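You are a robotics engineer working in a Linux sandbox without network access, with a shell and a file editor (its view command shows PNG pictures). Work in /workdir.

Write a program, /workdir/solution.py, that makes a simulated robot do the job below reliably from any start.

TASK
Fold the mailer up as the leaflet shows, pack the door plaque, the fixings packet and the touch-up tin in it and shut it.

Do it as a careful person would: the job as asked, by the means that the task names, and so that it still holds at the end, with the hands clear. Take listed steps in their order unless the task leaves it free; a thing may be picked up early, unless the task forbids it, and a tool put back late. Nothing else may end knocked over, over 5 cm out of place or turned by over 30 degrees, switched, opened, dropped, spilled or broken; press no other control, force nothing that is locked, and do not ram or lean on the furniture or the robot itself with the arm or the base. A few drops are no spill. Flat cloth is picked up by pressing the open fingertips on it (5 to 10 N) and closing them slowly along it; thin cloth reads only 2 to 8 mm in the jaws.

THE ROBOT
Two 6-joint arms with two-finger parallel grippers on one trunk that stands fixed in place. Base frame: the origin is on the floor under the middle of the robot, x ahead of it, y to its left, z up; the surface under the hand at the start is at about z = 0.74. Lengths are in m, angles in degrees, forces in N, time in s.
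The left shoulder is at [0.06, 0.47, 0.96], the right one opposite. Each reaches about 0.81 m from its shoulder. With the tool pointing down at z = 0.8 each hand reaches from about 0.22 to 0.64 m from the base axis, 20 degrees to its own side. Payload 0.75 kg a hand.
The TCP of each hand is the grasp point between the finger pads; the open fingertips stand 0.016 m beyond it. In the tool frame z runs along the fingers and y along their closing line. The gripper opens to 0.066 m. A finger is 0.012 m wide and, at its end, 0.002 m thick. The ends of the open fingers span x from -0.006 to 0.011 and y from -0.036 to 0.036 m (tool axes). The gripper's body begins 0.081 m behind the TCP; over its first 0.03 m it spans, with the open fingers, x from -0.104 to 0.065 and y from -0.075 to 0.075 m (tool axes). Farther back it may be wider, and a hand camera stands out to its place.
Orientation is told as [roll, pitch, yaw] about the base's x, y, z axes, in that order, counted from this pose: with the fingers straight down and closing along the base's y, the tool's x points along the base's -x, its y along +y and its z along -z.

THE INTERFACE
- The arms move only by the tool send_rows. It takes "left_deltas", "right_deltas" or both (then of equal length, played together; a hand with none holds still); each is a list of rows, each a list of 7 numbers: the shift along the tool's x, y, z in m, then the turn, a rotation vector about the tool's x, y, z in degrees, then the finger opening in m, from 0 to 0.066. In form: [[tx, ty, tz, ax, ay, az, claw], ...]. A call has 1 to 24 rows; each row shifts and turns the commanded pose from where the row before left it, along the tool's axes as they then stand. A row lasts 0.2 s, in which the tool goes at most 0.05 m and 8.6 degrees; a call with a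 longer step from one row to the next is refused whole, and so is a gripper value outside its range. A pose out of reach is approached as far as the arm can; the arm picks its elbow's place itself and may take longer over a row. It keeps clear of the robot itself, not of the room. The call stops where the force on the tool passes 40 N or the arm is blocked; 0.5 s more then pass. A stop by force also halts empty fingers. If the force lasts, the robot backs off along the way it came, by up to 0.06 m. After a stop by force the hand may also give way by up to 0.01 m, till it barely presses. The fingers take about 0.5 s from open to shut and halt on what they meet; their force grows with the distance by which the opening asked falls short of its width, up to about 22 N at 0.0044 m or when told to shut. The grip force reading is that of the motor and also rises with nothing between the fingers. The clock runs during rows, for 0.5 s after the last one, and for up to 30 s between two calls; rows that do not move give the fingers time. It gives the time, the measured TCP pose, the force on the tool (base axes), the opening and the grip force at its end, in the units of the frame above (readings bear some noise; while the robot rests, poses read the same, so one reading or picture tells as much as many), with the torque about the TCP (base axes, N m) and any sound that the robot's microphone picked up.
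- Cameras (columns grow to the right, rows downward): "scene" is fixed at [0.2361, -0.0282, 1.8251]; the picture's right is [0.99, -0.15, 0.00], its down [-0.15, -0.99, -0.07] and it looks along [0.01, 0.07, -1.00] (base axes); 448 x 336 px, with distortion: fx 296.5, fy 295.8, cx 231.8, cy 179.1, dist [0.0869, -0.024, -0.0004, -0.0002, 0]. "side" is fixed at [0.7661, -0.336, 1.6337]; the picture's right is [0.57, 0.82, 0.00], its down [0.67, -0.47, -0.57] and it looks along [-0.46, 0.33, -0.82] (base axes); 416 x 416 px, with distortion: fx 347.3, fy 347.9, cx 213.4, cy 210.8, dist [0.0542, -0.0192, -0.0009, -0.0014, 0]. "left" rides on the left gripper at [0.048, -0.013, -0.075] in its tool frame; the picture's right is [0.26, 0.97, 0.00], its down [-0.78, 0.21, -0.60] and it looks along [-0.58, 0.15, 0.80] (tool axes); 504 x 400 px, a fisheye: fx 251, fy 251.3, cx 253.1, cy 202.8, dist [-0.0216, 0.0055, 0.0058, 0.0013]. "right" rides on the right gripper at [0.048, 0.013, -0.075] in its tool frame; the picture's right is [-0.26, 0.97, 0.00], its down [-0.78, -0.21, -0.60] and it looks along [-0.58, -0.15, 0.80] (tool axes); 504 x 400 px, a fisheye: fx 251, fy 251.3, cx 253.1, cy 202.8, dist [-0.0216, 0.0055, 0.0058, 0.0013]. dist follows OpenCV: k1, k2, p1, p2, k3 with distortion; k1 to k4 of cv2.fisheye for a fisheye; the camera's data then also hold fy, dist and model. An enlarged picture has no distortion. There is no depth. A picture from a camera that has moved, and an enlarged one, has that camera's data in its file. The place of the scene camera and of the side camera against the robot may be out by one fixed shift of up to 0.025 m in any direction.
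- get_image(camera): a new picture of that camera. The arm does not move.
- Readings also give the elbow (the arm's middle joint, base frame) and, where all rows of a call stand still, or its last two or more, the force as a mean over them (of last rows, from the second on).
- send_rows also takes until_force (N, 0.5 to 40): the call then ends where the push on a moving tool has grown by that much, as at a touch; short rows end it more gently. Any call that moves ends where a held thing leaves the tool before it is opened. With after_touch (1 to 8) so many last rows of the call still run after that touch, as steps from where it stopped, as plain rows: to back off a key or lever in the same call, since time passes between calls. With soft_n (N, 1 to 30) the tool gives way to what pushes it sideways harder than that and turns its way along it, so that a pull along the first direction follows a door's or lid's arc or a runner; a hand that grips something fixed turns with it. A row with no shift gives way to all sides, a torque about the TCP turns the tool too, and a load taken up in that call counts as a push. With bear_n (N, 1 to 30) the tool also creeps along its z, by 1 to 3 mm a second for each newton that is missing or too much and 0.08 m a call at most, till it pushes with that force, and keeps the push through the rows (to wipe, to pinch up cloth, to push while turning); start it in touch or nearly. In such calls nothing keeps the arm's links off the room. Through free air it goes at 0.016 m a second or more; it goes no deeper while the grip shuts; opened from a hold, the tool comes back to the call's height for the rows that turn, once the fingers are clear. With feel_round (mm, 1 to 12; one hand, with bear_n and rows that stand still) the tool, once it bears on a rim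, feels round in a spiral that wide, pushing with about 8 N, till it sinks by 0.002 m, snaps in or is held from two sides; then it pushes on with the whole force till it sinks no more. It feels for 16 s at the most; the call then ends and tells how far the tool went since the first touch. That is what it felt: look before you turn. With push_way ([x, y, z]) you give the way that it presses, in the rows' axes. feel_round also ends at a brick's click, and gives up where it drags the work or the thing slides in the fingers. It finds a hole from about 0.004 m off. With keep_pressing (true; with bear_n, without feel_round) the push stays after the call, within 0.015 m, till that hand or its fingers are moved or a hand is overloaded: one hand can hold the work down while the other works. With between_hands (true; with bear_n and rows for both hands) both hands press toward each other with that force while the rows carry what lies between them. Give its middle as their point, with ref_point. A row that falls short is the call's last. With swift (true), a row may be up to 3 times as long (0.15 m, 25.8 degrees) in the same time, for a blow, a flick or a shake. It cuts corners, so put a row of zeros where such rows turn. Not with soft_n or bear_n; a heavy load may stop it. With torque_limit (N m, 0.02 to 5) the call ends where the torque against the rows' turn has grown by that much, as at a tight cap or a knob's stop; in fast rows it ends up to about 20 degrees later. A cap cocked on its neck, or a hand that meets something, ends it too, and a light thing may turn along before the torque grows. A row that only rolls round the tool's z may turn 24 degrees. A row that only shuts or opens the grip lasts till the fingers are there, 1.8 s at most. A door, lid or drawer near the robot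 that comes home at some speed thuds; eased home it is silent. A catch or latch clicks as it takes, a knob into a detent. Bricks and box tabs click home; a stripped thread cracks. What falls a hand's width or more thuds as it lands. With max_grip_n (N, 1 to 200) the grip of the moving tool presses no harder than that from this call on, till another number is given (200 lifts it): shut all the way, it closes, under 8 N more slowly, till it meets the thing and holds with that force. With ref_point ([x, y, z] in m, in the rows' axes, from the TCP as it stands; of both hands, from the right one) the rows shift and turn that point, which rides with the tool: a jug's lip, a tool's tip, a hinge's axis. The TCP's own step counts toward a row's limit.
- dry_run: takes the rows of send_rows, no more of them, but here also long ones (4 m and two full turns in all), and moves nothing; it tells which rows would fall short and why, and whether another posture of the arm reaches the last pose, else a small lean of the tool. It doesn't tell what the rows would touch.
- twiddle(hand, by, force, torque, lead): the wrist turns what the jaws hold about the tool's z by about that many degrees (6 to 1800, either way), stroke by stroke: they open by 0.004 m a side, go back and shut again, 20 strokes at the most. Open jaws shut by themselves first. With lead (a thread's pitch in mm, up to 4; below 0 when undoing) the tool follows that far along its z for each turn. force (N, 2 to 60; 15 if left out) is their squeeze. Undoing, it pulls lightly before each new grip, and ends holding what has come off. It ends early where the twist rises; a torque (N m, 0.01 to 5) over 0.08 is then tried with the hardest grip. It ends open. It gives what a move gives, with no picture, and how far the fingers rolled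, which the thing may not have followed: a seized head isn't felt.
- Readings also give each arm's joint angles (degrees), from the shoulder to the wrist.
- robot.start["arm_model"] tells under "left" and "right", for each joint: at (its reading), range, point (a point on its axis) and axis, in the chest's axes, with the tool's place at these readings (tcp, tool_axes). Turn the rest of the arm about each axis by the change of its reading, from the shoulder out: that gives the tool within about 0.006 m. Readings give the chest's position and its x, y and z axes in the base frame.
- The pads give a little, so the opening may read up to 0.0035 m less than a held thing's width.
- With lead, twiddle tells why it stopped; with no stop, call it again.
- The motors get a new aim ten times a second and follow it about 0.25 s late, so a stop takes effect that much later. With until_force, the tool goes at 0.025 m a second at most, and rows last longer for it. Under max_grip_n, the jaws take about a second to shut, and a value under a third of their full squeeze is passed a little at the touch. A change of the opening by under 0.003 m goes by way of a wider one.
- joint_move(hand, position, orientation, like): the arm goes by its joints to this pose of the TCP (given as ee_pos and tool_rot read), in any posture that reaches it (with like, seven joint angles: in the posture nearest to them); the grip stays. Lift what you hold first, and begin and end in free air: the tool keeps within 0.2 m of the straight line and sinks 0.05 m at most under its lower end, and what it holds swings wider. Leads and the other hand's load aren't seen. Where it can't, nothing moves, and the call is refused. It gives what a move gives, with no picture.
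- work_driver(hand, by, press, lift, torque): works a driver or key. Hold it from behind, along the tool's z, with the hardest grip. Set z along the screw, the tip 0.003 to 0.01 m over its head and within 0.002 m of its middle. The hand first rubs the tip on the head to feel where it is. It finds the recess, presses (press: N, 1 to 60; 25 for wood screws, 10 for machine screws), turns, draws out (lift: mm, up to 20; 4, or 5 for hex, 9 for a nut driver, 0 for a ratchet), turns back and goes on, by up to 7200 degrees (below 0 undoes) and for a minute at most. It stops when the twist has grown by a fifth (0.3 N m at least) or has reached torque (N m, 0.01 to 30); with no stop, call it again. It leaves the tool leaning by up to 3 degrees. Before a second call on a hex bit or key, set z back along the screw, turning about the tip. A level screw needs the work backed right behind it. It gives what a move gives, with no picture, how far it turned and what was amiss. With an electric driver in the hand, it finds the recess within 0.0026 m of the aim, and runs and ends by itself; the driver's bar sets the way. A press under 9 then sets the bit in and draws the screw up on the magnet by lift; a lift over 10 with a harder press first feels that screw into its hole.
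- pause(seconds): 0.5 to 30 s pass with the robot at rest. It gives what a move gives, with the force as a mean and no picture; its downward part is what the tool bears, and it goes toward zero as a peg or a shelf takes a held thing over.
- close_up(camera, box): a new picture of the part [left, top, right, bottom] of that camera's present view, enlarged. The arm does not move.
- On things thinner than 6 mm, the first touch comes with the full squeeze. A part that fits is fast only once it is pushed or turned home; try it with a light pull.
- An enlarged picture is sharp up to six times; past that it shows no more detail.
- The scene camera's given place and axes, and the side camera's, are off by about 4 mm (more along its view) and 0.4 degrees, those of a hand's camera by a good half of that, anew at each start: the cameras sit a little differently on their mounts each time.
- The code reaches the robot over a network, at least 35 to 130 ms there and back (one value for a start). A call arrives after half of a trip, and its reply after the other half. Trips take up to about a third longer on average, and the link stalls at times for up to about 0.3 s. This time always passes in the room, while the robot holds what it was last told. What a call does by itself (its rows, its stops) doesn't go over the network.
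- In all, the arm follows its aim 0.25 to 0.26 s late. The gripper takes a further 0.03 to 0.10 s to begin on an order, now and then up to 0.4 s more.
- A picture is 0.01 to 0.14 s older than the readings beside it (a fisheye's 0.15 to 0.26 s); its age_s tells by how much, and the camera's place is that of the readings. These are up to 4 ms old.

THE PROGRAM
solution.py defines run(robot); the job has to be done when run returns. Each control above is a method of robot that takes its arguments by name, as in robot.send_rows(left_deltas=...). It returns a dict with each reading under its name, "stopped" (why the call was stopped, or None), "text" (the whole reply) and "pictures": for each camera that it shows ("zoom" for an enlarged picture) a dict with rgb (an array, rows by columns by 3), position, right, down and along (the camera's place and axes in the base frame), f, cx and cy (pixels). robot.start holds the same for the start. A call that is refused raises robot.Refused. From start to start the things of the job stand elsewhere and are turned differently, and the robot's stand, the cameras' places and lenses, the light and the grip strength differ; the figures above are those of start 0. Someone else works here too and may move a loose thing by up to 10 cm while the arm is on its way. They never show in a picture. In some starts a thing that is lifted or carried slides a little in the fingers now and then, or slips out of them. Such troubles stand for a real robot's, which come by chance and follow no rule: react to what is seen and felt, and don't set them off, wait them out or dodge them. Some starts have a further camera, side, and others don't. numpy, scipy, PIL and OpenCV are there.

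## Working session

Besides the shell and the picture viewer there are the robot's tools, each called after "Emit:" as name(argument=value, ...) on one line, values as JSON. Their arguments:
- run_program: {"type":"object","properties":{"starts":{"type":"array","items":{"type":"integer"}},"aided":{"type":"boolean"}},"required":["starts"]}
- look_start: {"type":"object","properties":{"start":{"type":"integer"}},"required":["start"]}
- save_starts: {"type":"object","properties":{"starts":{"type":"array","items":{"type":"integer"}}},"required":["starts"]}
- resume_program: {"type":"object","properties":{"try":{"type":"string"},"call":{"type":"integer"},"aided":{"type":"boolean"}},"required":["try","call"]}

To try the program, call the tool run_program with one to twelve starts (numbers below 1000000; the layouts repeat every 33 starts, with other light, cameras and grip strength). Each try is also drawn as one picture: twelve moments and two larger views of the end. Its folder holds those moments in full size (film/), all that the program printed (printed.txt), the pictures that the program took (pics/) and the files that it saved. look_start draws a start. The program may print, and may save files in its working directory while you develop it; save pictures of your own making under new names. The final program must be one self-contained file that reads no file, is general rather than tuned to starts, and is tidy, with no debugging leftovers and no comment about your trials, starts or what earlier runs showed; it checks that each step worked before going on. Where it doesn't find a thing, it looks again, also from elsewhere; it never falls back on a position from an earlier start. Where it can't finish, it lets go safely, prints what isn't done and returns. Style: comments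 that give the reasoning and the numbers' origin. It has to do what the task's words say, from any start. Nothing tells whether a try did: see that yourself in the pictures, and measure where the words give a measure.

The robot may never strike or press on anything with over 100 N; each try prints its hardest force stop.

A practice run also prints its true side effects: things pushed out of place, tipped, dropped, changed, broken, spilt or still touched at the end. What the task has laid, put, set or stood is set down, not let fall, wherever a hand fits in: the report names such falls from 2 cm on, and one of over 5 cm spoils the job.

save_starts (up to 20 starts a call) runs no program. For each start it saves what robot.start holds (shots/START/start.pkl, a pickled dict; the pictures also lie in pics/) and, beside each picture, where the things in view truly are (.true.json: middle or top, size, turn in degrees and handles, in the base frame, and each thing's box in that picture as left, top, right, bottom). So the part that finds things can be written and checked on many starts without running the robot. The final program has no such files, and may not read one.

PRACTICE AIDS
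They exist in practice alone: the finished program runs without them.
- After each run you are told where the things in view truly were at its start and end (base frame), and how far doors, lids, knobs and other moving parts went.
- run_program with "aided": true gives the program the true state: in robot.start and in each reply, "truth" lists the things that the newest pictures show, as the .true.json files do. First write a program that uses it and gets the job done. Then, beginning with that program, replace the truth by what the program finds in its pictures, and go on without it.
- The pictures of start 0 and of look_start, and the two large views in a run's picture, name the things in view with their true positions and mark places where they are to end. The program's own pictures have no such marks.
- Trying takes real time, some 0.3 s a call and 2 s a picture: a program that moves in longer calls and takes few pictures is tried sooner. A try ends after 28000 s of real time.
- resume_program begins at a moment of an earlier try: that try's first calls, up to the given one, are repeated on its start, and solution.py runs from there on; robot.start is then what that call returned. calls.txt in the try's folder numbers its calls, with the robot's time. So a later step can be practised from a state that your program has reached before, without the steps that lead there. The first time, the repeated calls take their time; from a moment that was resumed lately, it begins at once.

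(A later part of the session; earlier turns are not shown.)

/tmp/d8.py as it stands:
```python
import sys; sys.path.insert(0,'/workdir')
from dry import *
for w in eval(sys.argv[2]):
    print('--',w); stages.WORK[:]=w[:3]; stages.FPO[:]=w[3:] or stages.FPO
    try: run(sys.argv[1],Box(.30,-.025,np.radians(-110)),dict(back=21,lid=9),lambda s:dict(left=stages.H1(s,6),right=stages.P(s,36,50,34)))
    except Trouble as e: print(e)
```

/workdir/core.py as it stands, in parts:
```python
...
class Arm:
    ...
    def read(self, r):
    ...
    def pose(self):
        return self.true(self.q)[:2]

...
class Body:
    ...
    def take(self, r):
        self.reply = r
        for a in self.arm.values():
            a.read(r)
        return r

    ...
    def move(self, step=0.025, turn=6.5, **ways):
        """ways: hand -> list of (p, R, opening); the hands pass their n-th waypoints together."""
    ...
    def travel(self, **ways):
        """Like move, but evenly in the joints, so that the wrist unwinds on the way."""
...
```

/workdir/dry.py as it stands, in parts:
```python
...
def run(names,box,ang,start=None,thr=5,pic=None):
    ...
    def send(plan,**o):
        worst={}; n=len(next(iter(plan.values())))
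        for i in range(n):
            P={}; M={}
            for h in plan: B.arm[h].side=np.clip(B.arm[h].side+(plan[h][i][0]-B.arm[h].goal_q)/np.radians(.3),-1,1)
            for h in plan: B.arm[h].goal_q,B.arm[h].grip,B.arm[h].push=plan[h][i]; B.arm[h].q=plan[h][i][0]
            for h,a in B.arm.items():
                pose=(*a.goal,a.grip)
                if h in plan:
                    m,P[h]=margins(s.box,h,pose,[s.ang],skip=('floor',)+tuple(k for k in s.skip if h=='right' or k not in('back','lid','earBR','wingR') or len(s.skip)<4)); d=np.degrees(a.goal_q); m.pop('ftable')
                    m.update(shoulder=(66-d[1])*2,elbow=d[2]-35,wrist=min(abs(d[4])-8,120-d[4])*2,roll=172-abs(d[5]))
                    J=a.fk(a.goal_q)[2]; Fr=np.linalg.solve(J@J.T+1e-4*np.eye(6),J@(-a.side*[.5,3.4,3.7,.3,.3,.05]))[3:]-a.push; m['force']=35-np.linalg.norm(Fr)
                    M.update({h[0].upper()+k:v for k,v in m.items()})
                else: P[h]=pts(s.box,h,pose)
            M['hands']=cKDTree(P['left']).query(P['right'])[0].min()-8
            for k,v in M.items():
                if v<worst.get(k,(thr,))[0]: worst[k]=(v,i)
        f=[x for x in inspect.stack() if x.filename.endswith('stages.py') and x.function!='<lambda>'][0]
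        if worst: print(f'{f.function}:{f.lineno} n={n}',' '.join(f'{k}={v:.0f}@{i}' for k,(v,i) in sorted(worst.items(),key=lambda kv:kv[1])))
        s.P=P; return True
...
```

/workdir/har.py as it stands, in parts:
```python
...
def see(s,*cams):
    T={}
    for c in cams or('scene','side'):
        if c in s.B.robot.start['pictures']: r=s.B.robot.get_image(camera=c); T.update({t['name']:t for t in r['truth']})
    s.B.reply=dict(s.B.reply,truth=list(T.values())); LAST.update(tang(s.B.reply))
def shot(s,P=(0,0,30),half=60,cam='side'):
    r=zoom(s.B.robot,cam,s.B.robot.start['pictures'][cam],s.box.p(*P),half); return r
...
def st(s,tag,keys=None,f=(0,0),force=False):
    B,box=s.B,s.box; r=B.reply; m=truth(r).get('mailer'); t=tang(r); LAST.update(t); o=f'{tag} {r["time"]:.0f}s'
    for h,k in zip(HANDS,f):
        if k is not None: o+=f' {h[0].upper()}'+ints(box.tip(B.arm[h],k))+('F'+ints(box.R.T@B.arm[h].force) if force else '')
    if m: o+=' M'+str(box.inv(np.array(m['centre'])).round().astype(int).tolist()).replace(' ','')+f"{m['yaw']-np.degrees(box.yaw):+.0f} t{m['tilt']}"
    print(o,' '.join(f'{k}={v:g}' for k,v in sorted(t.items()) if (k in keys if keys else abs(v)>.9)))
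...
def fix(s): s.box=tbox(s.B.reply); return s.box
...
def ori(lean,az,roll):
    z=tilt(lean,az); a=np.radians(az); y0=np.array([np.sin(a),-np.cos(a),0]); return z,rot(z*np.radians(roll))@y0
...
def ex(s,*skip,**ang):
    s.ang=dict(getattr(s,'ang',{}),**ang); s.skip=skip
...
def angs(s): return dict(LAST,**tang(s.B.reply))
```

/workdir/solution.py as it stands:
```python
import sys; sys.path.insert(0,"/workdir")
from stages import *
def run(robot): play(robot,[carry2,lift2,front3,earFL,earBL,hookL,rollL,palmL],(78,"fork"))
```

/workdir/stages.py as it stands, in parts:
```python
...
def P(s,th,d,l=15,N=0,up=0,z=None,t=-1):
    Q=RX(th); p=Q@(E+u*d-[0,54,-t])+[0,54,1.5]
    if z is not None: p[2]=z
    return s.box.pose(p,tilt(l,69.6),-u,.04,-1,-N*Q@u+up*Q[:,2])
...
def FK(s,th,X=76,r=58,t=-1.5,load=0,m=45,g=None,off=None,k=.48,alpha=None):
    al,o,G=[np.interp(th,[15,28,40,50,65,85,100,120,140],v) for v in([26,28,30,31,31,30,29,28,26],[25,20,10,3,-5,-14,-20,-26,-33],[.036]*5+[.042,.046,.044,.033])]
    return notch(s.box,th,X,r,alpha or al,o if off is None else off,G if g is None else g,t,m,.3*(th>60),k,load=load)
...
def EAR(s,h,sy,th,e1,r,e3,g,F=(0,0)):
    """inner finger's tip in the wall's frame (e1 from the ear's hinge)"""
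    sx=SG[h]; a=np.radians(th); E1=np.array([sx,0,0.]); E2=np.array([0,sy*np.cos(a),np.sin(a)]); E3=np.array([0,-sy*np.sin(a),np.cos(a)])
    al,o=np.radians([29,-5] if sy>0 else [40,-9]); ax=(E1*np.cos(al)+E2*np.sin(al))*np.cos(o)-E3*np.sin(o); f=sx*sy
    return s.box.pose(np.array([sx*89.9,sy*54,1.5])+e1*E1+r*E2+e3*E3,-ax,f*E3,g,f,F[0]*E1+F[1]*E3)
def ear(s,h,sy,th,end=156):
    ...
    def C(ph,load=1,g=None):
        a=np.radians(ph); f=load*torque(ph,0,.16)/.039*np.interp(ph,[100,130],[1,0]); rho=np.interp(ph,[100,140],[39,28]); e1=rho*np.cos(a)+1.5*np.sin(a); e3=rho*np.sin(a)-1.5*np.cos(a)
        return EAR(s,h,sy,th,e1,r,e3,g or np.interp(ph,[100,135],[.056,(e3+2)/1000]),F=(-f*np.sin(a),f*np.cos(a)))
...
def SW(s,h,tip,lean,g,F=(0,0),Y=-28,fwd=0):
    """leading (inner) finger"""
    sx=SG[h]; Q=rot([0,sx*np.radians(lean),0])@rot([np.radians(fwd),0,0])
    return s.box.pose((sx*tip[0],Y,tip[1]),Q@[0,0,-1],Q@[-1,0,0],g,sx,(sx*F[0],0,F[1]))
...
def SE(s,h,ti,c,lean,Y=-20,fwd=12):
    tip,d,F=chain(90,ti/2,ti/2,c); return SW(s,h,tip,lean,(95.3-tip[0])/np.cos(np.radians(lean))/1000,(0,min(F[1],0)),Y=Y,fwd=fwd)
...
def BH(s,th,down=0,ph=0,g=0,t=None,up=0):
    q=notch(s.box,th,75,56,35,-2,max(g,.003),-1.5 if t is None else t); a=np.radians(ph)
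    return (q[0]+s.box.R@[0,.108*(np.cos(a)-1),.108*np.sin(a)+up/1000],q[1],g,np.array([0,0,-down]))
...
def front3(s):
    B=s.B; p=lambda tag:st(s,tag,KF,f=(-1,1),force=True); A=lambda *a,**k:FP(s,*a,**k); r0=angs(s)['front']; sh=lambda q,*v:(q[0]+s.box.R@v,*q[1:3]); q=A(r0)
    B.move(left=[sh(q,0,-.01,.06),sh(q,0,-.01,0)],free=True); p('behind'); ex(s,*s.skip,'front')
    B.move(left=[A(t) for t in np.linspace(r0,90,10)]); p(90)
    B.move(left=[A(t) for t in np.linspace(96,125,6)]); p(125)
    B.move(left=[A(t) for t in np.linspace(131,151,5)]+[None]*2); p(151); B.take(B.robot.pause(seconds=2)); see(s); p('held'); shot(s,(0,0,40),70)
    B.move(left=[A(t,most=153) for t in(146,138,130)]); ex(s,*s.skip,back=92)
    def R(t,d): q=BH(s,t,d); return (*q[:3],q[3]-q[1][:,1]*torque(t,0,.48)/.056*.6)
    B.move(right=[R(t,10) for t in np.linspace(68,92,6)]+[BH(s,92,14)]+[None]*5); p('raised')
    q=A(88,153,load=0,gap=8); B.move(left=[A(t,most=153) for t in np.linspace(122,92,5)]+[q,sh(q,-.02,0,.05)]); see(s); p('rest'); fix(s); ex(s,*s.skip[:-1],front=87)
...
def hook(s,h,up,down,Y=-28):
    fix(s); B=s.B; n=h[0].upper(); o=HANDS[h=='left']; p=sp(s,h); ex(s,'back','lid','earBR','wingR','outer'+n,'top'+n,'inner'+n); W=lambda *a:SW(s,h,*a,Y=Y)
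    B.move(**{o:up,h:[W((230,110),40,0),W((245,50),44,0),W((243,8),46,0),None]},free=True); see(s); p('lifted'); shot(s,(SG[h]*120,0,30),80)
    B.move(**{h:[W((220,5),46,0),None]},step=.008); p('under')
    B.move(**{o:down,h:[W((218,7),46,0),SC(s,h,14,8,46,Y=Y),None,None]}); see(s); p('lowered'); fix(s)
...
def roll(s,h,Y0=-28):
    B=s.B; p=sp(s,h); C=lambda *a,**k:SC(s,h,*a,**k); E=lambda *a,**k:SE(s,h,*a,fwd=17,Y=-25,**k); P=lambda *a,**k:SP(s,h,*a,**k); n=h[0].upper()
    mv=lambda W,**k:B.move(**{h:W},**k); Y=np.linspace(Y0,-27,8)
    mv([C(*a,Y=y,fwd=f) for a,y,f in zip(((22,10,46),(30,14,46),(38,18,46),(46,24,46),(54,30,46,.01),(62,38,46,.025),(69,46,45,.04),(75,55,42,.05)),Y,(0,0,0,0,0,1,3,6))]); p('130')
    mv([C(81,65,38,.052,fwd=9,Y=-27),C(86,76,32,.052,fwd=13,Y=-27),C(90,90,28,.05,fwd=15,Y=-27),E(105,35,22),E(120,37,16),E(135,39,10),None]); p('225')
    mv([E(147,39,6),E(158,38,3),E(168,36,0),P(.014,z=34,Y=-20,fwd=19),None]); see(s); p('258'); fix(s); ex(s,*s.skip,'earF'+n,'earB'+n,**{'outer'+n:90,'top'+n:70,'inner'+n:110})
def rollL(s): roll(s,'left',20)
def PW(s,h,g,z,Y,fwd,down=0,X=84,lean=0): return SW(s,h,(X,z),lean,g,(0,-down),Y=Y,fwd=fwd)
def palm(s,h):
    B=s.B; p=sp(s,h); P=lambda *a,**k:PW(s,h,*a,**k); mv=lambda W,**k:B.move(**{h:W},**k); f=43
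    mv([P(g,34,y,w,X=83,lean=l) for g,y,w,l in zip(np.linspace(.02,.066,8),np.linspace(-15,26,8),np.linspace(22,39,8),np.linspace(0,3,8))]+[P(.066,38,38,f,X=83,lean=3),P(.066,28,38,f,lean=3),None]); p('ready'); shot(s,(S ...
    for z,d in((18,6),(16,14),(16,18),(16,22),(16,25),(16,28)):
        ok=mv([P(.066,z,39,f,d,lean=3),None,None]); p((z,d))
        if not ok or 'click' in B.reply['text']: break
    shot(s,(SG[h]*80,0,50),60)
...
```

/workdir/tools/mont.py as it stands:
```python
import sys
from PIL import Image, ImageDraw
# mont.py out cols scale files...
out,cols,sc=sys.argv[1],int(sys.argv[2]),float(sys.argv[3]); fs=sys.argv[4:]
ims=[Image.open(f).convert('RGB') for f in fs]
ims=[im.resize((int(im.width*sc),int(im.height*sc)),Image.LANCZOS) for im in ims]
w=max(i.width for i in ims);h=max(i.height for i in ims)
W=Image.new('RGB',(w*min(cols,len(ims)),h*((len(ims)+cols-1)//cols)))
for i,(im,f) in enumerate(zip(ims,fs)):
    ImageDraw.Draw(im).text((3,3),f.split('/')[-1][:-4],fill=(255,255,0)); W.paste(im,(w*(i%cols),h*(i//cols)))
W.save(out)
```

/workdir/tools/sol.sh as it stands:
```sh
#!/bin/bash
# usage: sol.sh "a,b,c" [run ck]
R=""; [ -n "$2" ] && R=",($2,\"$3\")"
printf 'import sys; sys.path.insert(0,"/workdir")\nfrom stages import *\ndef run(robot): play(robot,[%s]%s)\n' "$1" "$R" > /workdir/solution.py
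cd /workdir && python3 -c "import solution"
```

Emit:
resume_program(try="078_start27", call=35, aided=true)

```text
start 27: the program ran to its end; ended at 166 s after 65 calls; force stops 0; side effects: mailer back is still touched; mailer lid is still touched; mailer left inner is still touched; mailer left roll is still touched; picture: runs/079_start27/film.png
truly, at the start (base frame, m): mailer middle [0.324, -0.002, 0.741], turned -87.0 degrees; door plaque middle [0.3, 0.336, 0.748], turned 127.0 degrees; mailer inside top [0.328, -0.002, 0.743], turned -87.0 degrees; fixings packet middle [0.381, -0.291, 0.748], turned 132.0 degrees; touch-up tin middle [0.486, -0.314, 0.748], turned -162.0 degrees; mailer left back ear middle [0.403, 0.116, 0.741], turned to 0.0 degrees (shut 90.0, open 0.0); mailer left lid wing middle [0.49, 0.112, 0.741], turned to 0.0 degrees (shut 90.0, open 0.0); mailer left outer wall middle [0.317, 0.124, 0.741], turned to -0.0 degrees (shut 90.0, open 0.0); mailer left wall top middle [0.316, 0.16, 0.741], turned to 0.0 degrees (shut 90.0, open 0.0); mailer back wall middle [0.41, 0.002, 0.741], turned to -0.0 degrees (shut 90.0, open 0.0); mailer left inner wall middle [0.314, 0.195, 0.741], turned to 0.0 degrees (shut 90.0, open 0.0); mailer lid middle [0.495, 0.006, 0.741], turned to -0.0 degrees (shut 90.0, open 0.0); mailer left front ear middle [0.233, 0.107, 0.741], turned to -0.0 degrees (shut 90.0, open 0.0); mailer tuck flap middle [0.576, 0.011, 0.741], turned to -0.0 degrees (shut 90.0, open 0.0); mailer front wall middle [0.238, -0.006, 0.741], turned to 0.0 degrees (shut 90.0, open 0.0); mailer right back ear middle [0.414, -0.111, 0.741], turned to 0.0 degrees (shut 90.0, open 0.0)
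truly, at the end (base frame, m): mailer middle [0.385, 0.001, 0.741], turned -99.0 degrees; door plaque middle [0.3, 0.336, 0.748], turned 127.0 degrees; mailer inside top [0.389, 0.0, 0.743], turned -99.0 degrees; fixings packet middle [0.397, -0.273, 0.748], turned 121.0 degrees; mailer left back ear middle [0.429, 0.085, 0.773], turned to 89.5 degrees (shut 90.0, open 0.0); mailer left outer wall middle [0.399, 0.093, 0.774], turned to 89.6 degrees (shut 90.0, open 0.0); mailer left inner wall middle [0.398, 0.084, 0.777], turned to 104.9 degrees (shut 90.0, open 0.0); mailer right back ear middle [0.421, -0.12, 0.773], turned to 0.1 degrees (shut 90.0, open 0.0); mailer left wall top middle [0.399, 0.09, 0.808], turned to 70.6 degrees (shut 90.0, open 0.0); mailer right lid wing middle [0.419, -0.112, 0.859], turned to -0.4 degrees (shut 90.0, open 0.0); mailer left front ear middle [0.365, 0.095, 0.775], turned to 89.4 degrees (shut 90.0, open 0.0); mailer right outer wall middle [0.365, -0.124, 0.742], turned to 0.9 degrees (shut 90.0, open 0.0); mailer back wall middle [0.439, -0.008, 0.774], turned to 87.7 degrees (shut 90.0, open 0.0); mailer left lid wing middle [0.451, 0.097, 0.859], turned to 1.3 degrees (shut 90.0, open 0.0); mailer lid middle [0.435, -0.007, 0.859], turned to 8.2 degrees (shut 90.0, open 0.0); mailer right wall top middle [0.36, -0.159, 0.743], turned to 0.7 degrees (shut 90.0, open 0.0)
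truly, parts that move: mailer left back ear turns from 90 (shut) to 0 (open) degrees: 0 at the start, 0 to 162.5 on the way, 89.5 at the end; mailer left lid wing turns from 90 (shut) to 0 (open) degrees: 0 at the start, 0 to 1.4 on the way, 1.3 at the end; mailer left outer wall turns from 90 (shut) to 0 (open) degrees: -0 at the start, -0.1 to 89.6 on the way, 89.6 at the end; mailer left wall top turns from 90 (shut) to 0 (open) degrees: 0 at the start, 0 to 75.7 on the way, 70.6 at the end; mailer back wall turns from 90 (shut) to 0 (open) degrees: -0 at the start, -0 to 89.3 on the way, 87.7 at the end; mailer left inner wall turns from 90 (shut) to 0 (open) degrees: 0 at the start, -0.1 to 104.9 on the way, 104.9 at the end; mailer lid turns from 90 (shut) to 0 (open) degrees: -0 at the start, -0 to 22 on the way, 8.2 at the end; mailer left front ear turns from 90 (shut) to 0 (open) degrees: -0 at the start, -30.1 to 158.2 on the way, 89.4 at the end
,58]F[-1,2,29] M[2,5,2]-1 t0 back=89.1 earFL=-11.7 earFR=-11.7 front=83.9 lid=7.6
== front3 call 61
behind 113s L[-131,-80,32] R[73,54,58] M[0,0,2]+0 t0 earFL=-10.5 lid=7.7
120 116s L[-74,-28,33] R[73,54,58] M[1,-1,2]+0 t0 earFL=123.7 front=86.7 lid=7.7
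shut 118s L[-71,-40,30] R[73,54,58] M[1,-1,1]+0 t0 earFL=149.3 front=94.8 lid=7.8
0.0163
held 121s L[-67,-45,30] R[73,54,58] M[1,-2,2]+0 t0 earFL=158.2 front=91.4 lid=7.8
rest 124s L[-169,-42,80] R[73,54,58] M[1,-2,2]+0 t0 earFL=87.3 lid=7.8
== earFL call 70
behind 127s L[-131,71,29] R[73,54,58] M[0,0,2]-0 t0 back=89 earBL=0.1 lid=7.8 wingL=0
120 130s L[-75,26,33] R[73,54,58] M[1,-2,2]+2 t0 back=89 earBL=127.2 lid=7.8 wingL=0
shut 132s L[-67,44,30] R[73,54,58] M[0,0,2]+1 t0 back=89 earBL=162.2 lid=8 wingL=0.4
0.0146
held 135s L[-67,45,31] R[73,54,58] M[0,0,2]-0 t0 back=89 earBL=162.5 lid=8.1 wingL=0.5
rest 138s L[-170,36,80] R[73,54,58] M[0,0,2]-0 t0 back=89.1 earBL=92.5 lid=8.2 wingL=1.4
== earBL call 78
lifted 143s L[-243,20,9]F[1,-11,7] M[-1,-6,28]+1 t24 back=45.1 innerL=-0.1 outerL=-0.1 topL=0.5
under 144s L[-218,20,6]F[-2,-11,7] M[-1,-5,28]+1 t24 back=44.9 earBL=92.5 innerL=-0.1 outerL=-0.1 topL=0.5
lowered 147s L[-214,24,14]F[-4,7,-9] M[5,-5,2]+1 t0 back=83.6 innerL=6 outerL=7.6 topL=6.5
== hookL call 86
130 150s L[-87,-25,101]F[4,13,-8] M[3,-4,2]+3 t0 back=84.6 earBL=92.5 earFL=88.6 innerL=4.5 outerL=86.5 topL=14.3
225 152s L[-61,-26,38]F[-9,-9,4] M[2,-4,1]+3 t0 back=85 earBL=92.5 earFL=90.8 front=80.5 innerL=72.5 outerL=89.1 topL=75.7
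258 155s L[-79,-21,36]F[15,11,-8] M[0,-1,2]+1 t0 back=86 earBL=89.4 earFL=89.3 front=80.9 innerL=103.6 outerL=89.4 topL=68.3
== rollL call 91
ready 158s L[-79,38,33]F[-6,-9,10] M[-2,4,2]-2 t0 back=87.1 earBL=89.4 earFL=89.3 innerL=101.2 outerL=89.3 topL=69
(18, 6) 159s L[-80,38,16]F[-2,-6,9] M[-2,4,2]-2 t0 back=87.4 earBL=89.4 earFL=89.4 innerL=103.1 outerL=89.5 topL=71.2
(16, 14) 161s L[-80,37,12]F[8,6,14] M[-2,4,1]-2 t0 back=87.5 earBL=89.4 earFL=89.4 innerL=104.4 outerL=89.6 topL=70.6
(16, 18) 162s L[-81,37,12]F[6,7,18] M[-2,4,1]-2 t0 back=87.5 earBL=89.5 earFL=89.4 innerL=104.4 outerL=89.6 topL=70.7
(16, 22) 164s L[-81,36,12]F[7,6,21] M[-2,4,1]-2 t0 back=87.6 earBL=89.5 earFL=89.4 innerL=104.6 outerL=89.6 topL=70.7
(16, 25) 165s L[-81,36,12]F[9,9,24] M[-2,4,1]-2 t0 back=87.7 earBL=89.5 earFL=89.4 innerL=104.7 outerL=89.6 topL=70.6
(16, 28) 166s L[-81,36,12]F[8,7,30] M[-3,4,1]-2 t0 back=87.7 earBL=89.5 earFL=89.4 innerL=104.8 outerL=89.6 topL=70.6
== palmL call 100
```

```bash
cd /workdir; head -22 runs/079_start27/printed.txt | cut -c1-170; ls runs/079_start27/pics | grep png | tail -5; P=($(ls runs/079_start27/pics/*zoom.png | tail -2)); python3 tools/mont.py view/a.png 3 1 ${P[@]} runs/079_start27/film/11*.png
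```

```text
off 67s L[-31,0,91]F[9,14,-7] R[73,87,48]F[1,-4,5] M[1,0,2]+0 t0 back=54.6 earBR=1.4 front=0.2 lid=7.2 wingR=-1.4
carried 70s L[15,-79,91]F[10,9,-6] R[75,80,48]F[-7,13,-6] M[4,-8,1]+1 t0 back=55.5 earBR=1.4 front=0.9 lid=8.8 wingR=-1.4
== carry2 call 39
held 75s L[-27,-92,5]F[1,-2,18] R[72,86,48]F[-5,9,-6] M[0,0,1]+0 t0 back=56.2 earBR=1.4 front=0 lid=8.8 wingR=-1.4
60 80s L[-27,-93,5]F[1,-1,19] R[74,-7,153]F[-14,11,-9] M[0,-28,49]-1 t61 back=34.7 earBR=1.3 front=60.2 lid=7.3 wingR=-1.4
off 84s L[-72,-99,101]F[10,10,-8] R[75,12,141]F[6,-9,3] M[3,-30,46]+0 t45 back=42.7 earBR=1.3 front=39.2 lid=7.3 wingR=-1.4
down 88s L[-73,-100,102]F[8,9,-6] R[75,85,45]F[-7,12,14] M[1,-3,2]-2 t0 back=51.6 earBR=1.3 front=29.9 lid=10.6 wingR=-1.4
== lift2 call 48
behind 90s L[23,-120,20]F[3,3,4] R[73,90,45]F[-2,3,15] M[0,0,2]-0 t0 back=51.1 earFL=0.1 earFR=0.3 front=29.9 lid=10.6
90 93s L[25,-50,57]F[0,-6,4] R[74,91,44]F[-1,2,15] M[0,1,4]-0 t3 back=53.4 earFL=0.1 earFR=0.3 front=90.4 lid=10.7
125 95s L[19,-24,39]F[17,9,-6] R[74,92,44]F[-1,2,15] M[0,2,2]-1 t0 back=50.1 earFL=0.1 earFR=0.1 front=130.3 lid=10.7 outerL=0.2
151 97s L[22,-11,30]F[-4,-9,26] R[78,96,44]F[2,4,16] M[2,6,1]-2 t0 back=49.9 earFL=-16.3 earFR=-16.3 front=145.7 lid=10.8 outerL=0
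held 99s L[22,-9,27]F[-2,-7,20] R[78,96,44]F[1,5,17] M[2,6,1]-2 t0 back=49.7 earFL=-29.9 earFR=-29.9 front=149.5 lid=10.8 outerL=0
raised 104s L[21,-19,42]F[6,3,-7] R[77,58,58]F[-2,3,27] M[2,5,2]-2 t0 back=89.3 earFL=-11.7 earFR=-11.7 front=129.5 lid=7.6
rest 106s L[6,-67,107]F[14,9,-5] R[77,58,58]F[-1,2,29] M[2,5,2]-1 t0 back=89.1 earFL=-11.7 earFR=-11.7 front=83.9 lid=7.6
== front3 call 61
behind 113s L[-131,-80,32] R[73,54,58] M[0,0,2]+0 t0 earFL=-10.5 lid=7.7
120 116s L[-74,-28,33] R[73,54,58] M[1,-1,2]+0 t0 earFL=123.7 front=86.7 lid=7.7
shut 118s L[-71,-40,30] R[73,54,58] M[1,-1,1]+0 t0 earFL=149.3 front=94.8 lid=7.8
0.0163
held 121s L[-67,-45,30] R[73,54,58] M[1,-2,2]+0 t0 earFL=158.2 front=91.4 lid=7.8
rest 124s L[-169,-42,80] R[73,54,58] M[1,-2,2]+0 t0 earFL=87.3 lid=7.8
109_side.png
113_scene.png
114_side.png
116_zoom.png
124_zoom.png
```

View /workdir/view/a.png

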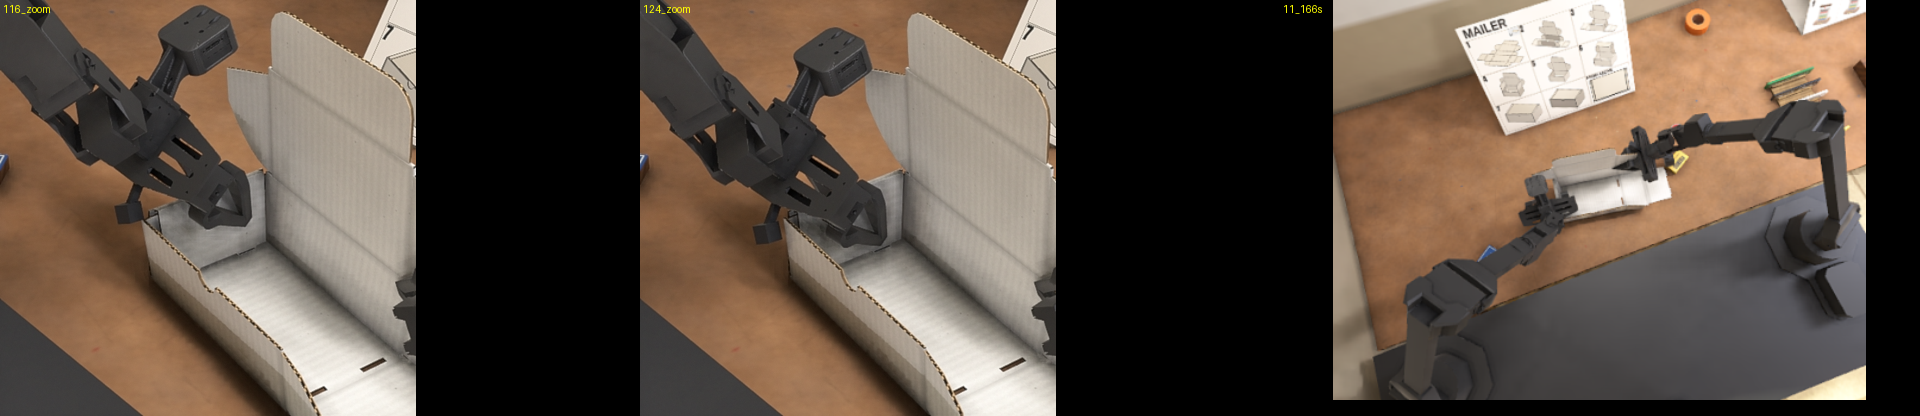

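```bash
cd /workdir; python3 - <<'E'
import re
src=open('stages.py').read()
src=src.replace("p(151); B.take(B.robot.pause(seconds=2))","p(151); B.take(B.robot.pause(seconds=4))")
src=src.replace("E=lambda *a,**k:SE(s,h,*a,fwd=17,Y=-25,**k)","E=lambda *a,**k:SE(s,h,*a,fwd=17,Y=-19,**k)")
src=src.replace("C(81,65,38,.052,fwd=9,Y=-27),C(86,76,32,.052,fwd=13,Y=-27),C(90,90,28,.05,fwd=15,Y=-27)","C(81,65,38,.052,fwd=9,Y=-25),C(86,76,32,.052,fwd=13,Y=-24),C(90,90,28,.05,fwd=15,Y=-22)")
src=src.replace("P(.014,z=34,Y=-20,fwd=19),None]); see(s); p('258')","P(.014,z=34,Y=-15,fwd=19),None]); see(s); p('258')")
src=src.replace("def PW(s,h,g,z,Y,fwd,down=0,X=84,lean=0): return SW(s,h,(X,z),lean,g,(0,-down),Y=Y,fwd=fwd)","def PW(s,h,g,z,Y,fwd,down=0,X=85,lean=0,out=6): return SW(s,h,(X,z),lean,g,(out,-down),Y=Y,fwd=fwd)")
src=src.replace("P(g,34,y,w,X=83,lean=l) for g,y,w,l in zip(np.linspace(.02,.066,8),np.linspace(-15,26,8)","P(g,34,y,w,X=83,lean=l,out=3) for g,y,w,l in zip(np.linspace(.02,.066,8),np.linspace(-10,28,8)").replace("P(.066,38,38,f,X=83,lean=3)","P(.066,38,38,f,X=83,lean=3,out=4)")
open('stages.py','w').write(src)
E
tools/sol.sh palmL 79 rollL
```

```text
(no output)
```

Emit:
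resume_program(try="079_start27", call=91, aided=true)

```text
start 27: the program ran to its end; ended at 166 s after 9 calls; force stops 0; side effects: mailer back is still touched; mailer lid is still touched; mailer left inner is still touched; mailer left roll is still touched; picture: runs/080_start27/film.png
truly, at the start (base frame, m): mailer middle [0.324, -0.002, 0.741], turned -87.0 degrees; door plaque middle [0.3, 0.336, 0.748], turned 127.0 degrees; mailer inside top [0.328, -0.002, 0.743], turned -87.0 degrees; fixings packet middle [0.381, -0.291, 0.748], turned 132.0 degrees; touch-up tin middle [0.486, -0.314, 0.748], turned -162.0 degrees; mailer left back ear middle [0.403, 0.116, 0.741], turned to 0.0 degrees (shut 90.0, open 0.0); mailer left lid wing middle [0.49, 0.112, 0.741], turned to 0.0 degrees (shut 90.0, open 0.0); mailer left outer wall middle [0.317, 0.124, 0.741], turned to -0.0 degrees (shut 90.0, open 0.0); mailer left wall top middle [0.316, 0.16, 0.741], turned to 0.0 degrees (shut 90.0, open 0.0); mailer back wall middle [0.41, 0.002, 0.741], turned to -0.0 degrees (shut 90.0, open 0.0); mailer left inner wall middle [0.314, 0.195, 0.741], turned to 0.0 degrees (shut 90.0, open 0.0); mailer lid middle [0.495, 0.006, 0.741], turned to -0.0 degrees (shut 90.0, open 0.0); mailer left front ear middle [0.233, 0.107, 0.741], turned to -0.0 degrees (shut 90.0, open 0.0); mailer tuck flap middle [0.576, 0.011, 0.741], turned to -0.0 degrees (shut 90.0, open 0.0); mailer front wall middle [0.238, -0.006, 0.741], turned to 0.0 degrees (shut 90.0, open 0.0); mailer right back ear middle [0.414, -0.111, 0.741], turned to 0.0 degrees (shut 90.0, open 0.0)
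truly, at the end (base frame, m): mailer middle [0.386, 0.002, 0.741], turned -100.0 degrees; door plaque middle [0.3, 0.336, 0.748], turned 127.0 degrees; mailer inside top [0.39, 0.001, 0.743], turned -100.0 degrees; fixings packet middle [0.396, -0.271, 0.748], turned 122.0 degrees; mailer left outer wall middle [0.402, 0.094, 0.774], turned to 89.6 degrees (shut 90.0, open 0.0); mailer left back ear middle [0.433, 0.085, 0.773], turned to 89.5 degrees (shut 90.0, open 0.0); mailer left inner wall middle [0.401, 0.087, 0.776], turned to 100.9 degrees (shut 90.0, open 0.0); mailer right back ear middle [0.421, -0.12, 0.773], turned to 0.1 degrees (shut 90.0, open 0.0); mailer left wall top middle [0.402, 0.091, 0.807], turned to 79.4 degrees (shut 90.0, open 0.0); mailer right lid wing middle [0.418, -0.111, 0.859], turned to -1.4 degrees (shut 90.0, open 0.0); mailer left front ear middle [0.368, 0.096, 0.775], turned to 89.5 degrees (shut 90.0, open 0.0); mailer right outer wall middle [0.365, -0.122, 0.742], turned to 0.9 degrees (shut 90.0, open 0.0); mailer back wall middle [0.441, -0.008, 0.774], turned to 87.9 degrees (shut 90.0, open 0.0); mailer left lid wing middle [0.454, 0.097, 0.859], turned to -0.0 degrees (shut 90.0, open 0.0); mailer lid middle [0.436, -0.007, 0.859], turned to 8.5 degrees (shut 90.0, open 0.0); mailer right wall top middle [0.358, -0.158, 0.743], turned to 0.8 degrees (shut 90.0, open 0.0)
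truly, parts that move: mailer left back ear turns from 90 (shut) to 0 (open) degrees: 0 at the start, 0 to 163.7 on the way, 89.5 at the end; mailer left lid wing turns from 90 (shut) to 0 (open) degrees: 0 at the start, -1.1 to 0 on the way, -0 at the end; mailer left outer wall turns from 90 (shut) to 0 (open) degrees: -0 at the start, -0 to 90.2 on the way, 89.6 at the end; mailer left wall top turns from 90 (shut) to 0 (open) degrees: 0 at the start, 0 to 79.4 on the way, 79.4 at the end; mailer back wall turns from 90 (shut) to 0 (open) degrees: -0 at the start, -0 to 89.2 on the way, 87.9 at the end; mailer left inner wall turns from 90 (shut) to 0 (open) degrees: 0 at the start, -0.1 to 116.7 on the way, 100.9 at the end; mailer lid turns from 90 (shut) to 0 (open) degrees: -0 at the start, -0 to 10.7 on the way, 8.5 at the end; mailer left front ear turns from 90 (shut) to 0 (open) degrees: -0 at the start, -28.9 to 146.3 on the way, 89.5 at the end
RESUME MISMATCH 0.0020000000000000018
ready 157s L[-86,40,31]F[7,0,7] M[-3,6,2]-3 t0 back=87.1 earBL=89.8 earFL=89.8 innerL=116.7 outerL=90.2 topL=63
(18, 6) 159s L[-86,38,16]F[6,-4,10] M[-3,6,2]-3 t0 back=87.3 earBL=89.6 earFL=89.7 innerL=114.5 outerL=90.1 topL=65.4
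(16, 14) 160s L[-86,37,12]F[12,2,17] M[-3,5,1]-3 t0 back=87.5 earBL=89.5 earFL=89.5 innerL=112.5 outerL=90 topL=67.4
(16, 18) 162s L[-86,37,12]F[11,3,20] M[-3,5,1]-3 t0 back=87.5 earBL=89.5 earFL=89.5 innerL=110.5 outerL=90 topL=69.5
(16, 22) 163s L[-86,36,11]F[10,3,23] M[-3,5,1]-3 t0 back=87.7 earBL=89.5 earFL=89.4 innerL=108 outerL=89.9 topL=72.1
(16, 25) 164s L[-86,36,11]F[13,7,28] M[-4,5,1]-3 t0 back=87.7 earBL=89.5 earFL=89.4 innerL=105.9 outerL=89.8 topL=74.3
(16, 28) 166s L[-86,36,10]F[13,6,28] M[-4,5,1]-3 t0 back=87.9 earBL=89.5 earFL=89.5 innerL=101.2 outerL=89.7 topL=79.1
== palmL call 100
```

```bash
cd /workdir; python3 - <<'E'
import re
src=open('stages.py').read()
src=src.replace("for z,d in((18,6),(16,14),(16,18),(16,22),(16,25),(16,28)):\n        ok=mv([P(.066","for z,d in((16,14),(14,20),(14,25),(14,30),(14,35)):\n        ok=mv([P(.066")
src=src.replace("    shot(s,(SG[h]*80,0,50),60)\n","    mv([P(.066,30,36,f,X=82,lean=3,out=0)]); see(s); p('after'); fix(s)\n").replace("None]); p('ready'); shot(s,(SG[h]*80,0,50),60)","None]); see(s); p('ready')")
src+='''
def SP(s,h,g,down=0,z=30,Y=-13,fwd=22,lean=0):
    q=SW(s,h,(90.3-max(g,.009)*500,z),lean,max(g,.009),(0,-down),Y=Y,fwd=fwd); return (q[0],q[1],g,q[3])
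def holdL(s):
    B=s.B; P=lambda *a,**k:SP(s,'left',*a,**k); W=lambda *a:PW(s,'left',*a,X=80,out=0); p=lambda tag:st(s,tag,f=(0,1),force=True)
    B.move(left=[W(.066,34,10,31),W(.045,32,-5,25),P(.024),P(.016),P(0),None,None,P(0,12)]); p('pinched'); print(B.arm['left'].opening)
    B.move(right=[BH(s,90,2),BH(s,88,g=.016,t=-8),FK(s,86,g=.03,t=-14,alpha=35,off=-2),FK(s,86,160,112,g=.03,t=-14,alpha=35,off=-2)]); ex(s,*s.skip[4:],back=83); see(s); p('let go'); fix(s)
def earBR(s): fix(s); ear(s,'right',1,angs(s)['back'])
def earFR(s): fix(s); s.B.travel(right=[s.box.pose((200,0,150),*ori(30,10,90),.04),EAR(s,'right',-1,88,95,70,-10,.04)]); ear(s,'right',-1,angs(s)['front'])
'''
src=src.replace("ex(s,'back','lid','earBR','wingR','outer'+n,'top'+n,'inner'+n); W=","ex(s,*(('back','lid','earBR','wingR') if h=='left' else ()),'outer'+n,'top'+n,'inner'+n); W=")
open('stages.py','w').write(src)
E
python3 /tmp/d8.py fork,carry2,lift2,front3,earFL,earBL,hookL,rollL,palmL,holdL,earBR,earFR,hookR,rollR,palmR "[(.385,.0,-99)]" | sed -n '/^holdL/,$p' | grep -v '^0\|^palm.*n=[34] '; tools/sol.sh front3,earFL,earBL,hookL,rollL,palmL,holdL,earBR,earFR,hookR,rollR,palmR 79 lift2
```

```text
holdL:246 n=12 Llid=0@2 LwingL=0@3 Ltuck=0@3 Lforce=2@11 Lfront=4@0
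ear:67 n=13 RwingR=0@12
ear:68 n=6 RwingR=0@0 Rback=1@2
ear:70 n=10 RwingR=0@0 Rback=1@0
ear:66 n=3 Rstand=-16@2
ear:66 n=2 Rstand=-13@0 RearFR=4@1
ear:67 n=13 Rstand=4@0
ear:68 n=6 Rfront=0@1
ear:70 n=10 Rfront=0@0
hook:218 n=21 LouterL=0@0 LtopL=0@0 LinnerL=0@0 LearFL=0@0 Lforce=3@0
hook:220 n=9 LouterL=0@0 LtopL=0@0 LinnerL=0@0 LearFL=0@0 Lforce=1@7
roll:229 n=8 Rwrist=-1@2 Rlid=3@6 Rtuck=3@6 RwingR=5@6
roll:230 n=11 Rforce=-0@3 Rlid=3@0 RwingR=3@0
palm:235 n=11 Rfront=0@8 Rforce=4@0
palm:237 n=7 Rfront=2@0
palm:239 n=12 Rforce=-2@0 Rfront=0@7
```

```bash
cd /workdir; ls; wc -l *.py; cat tools/sol.sh; cat solution.py | head -30
```

```text
__pycache__
cache
chk.py
core.py
dev.py
dry.py
har.py
lib0.py
old_stages.py
pics
runs
shots
solution.py
stages.py
start0
tools
view
vis.py
vis2.py
  136 chk.py
  295 core.py
   86 dev.py
   36 dry.py
   83 har.py
   81 lib0.py
  264 old_stages.py
    3 solution.py
  249 stages.py
  110 vis.py
   58 vis2.py
 1401 total
#!/bin/bash
# usage: sol.sh "a,b,c" [run ck]
R=""; [ -n "$2" ] && R=",($2,\"$3\")"
printf 'import sys; sys.path.insert(0,"/workdir")\nfrom stages import *\ndef run(robot): play(robot,[%s]%s)\n' "$1" "$R" > /workdir/solution.py
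cd /workdir && python3 -c "import solution"
import sys; sys.path.insert(0,"/workdir")
from stages import *
def run(robot): play(robot,[front3,earFL,earBL,hookL,rollL,palmL,holdL,earBR,earFR,hookR,rollR,palmR],(79,"lift2"))
```

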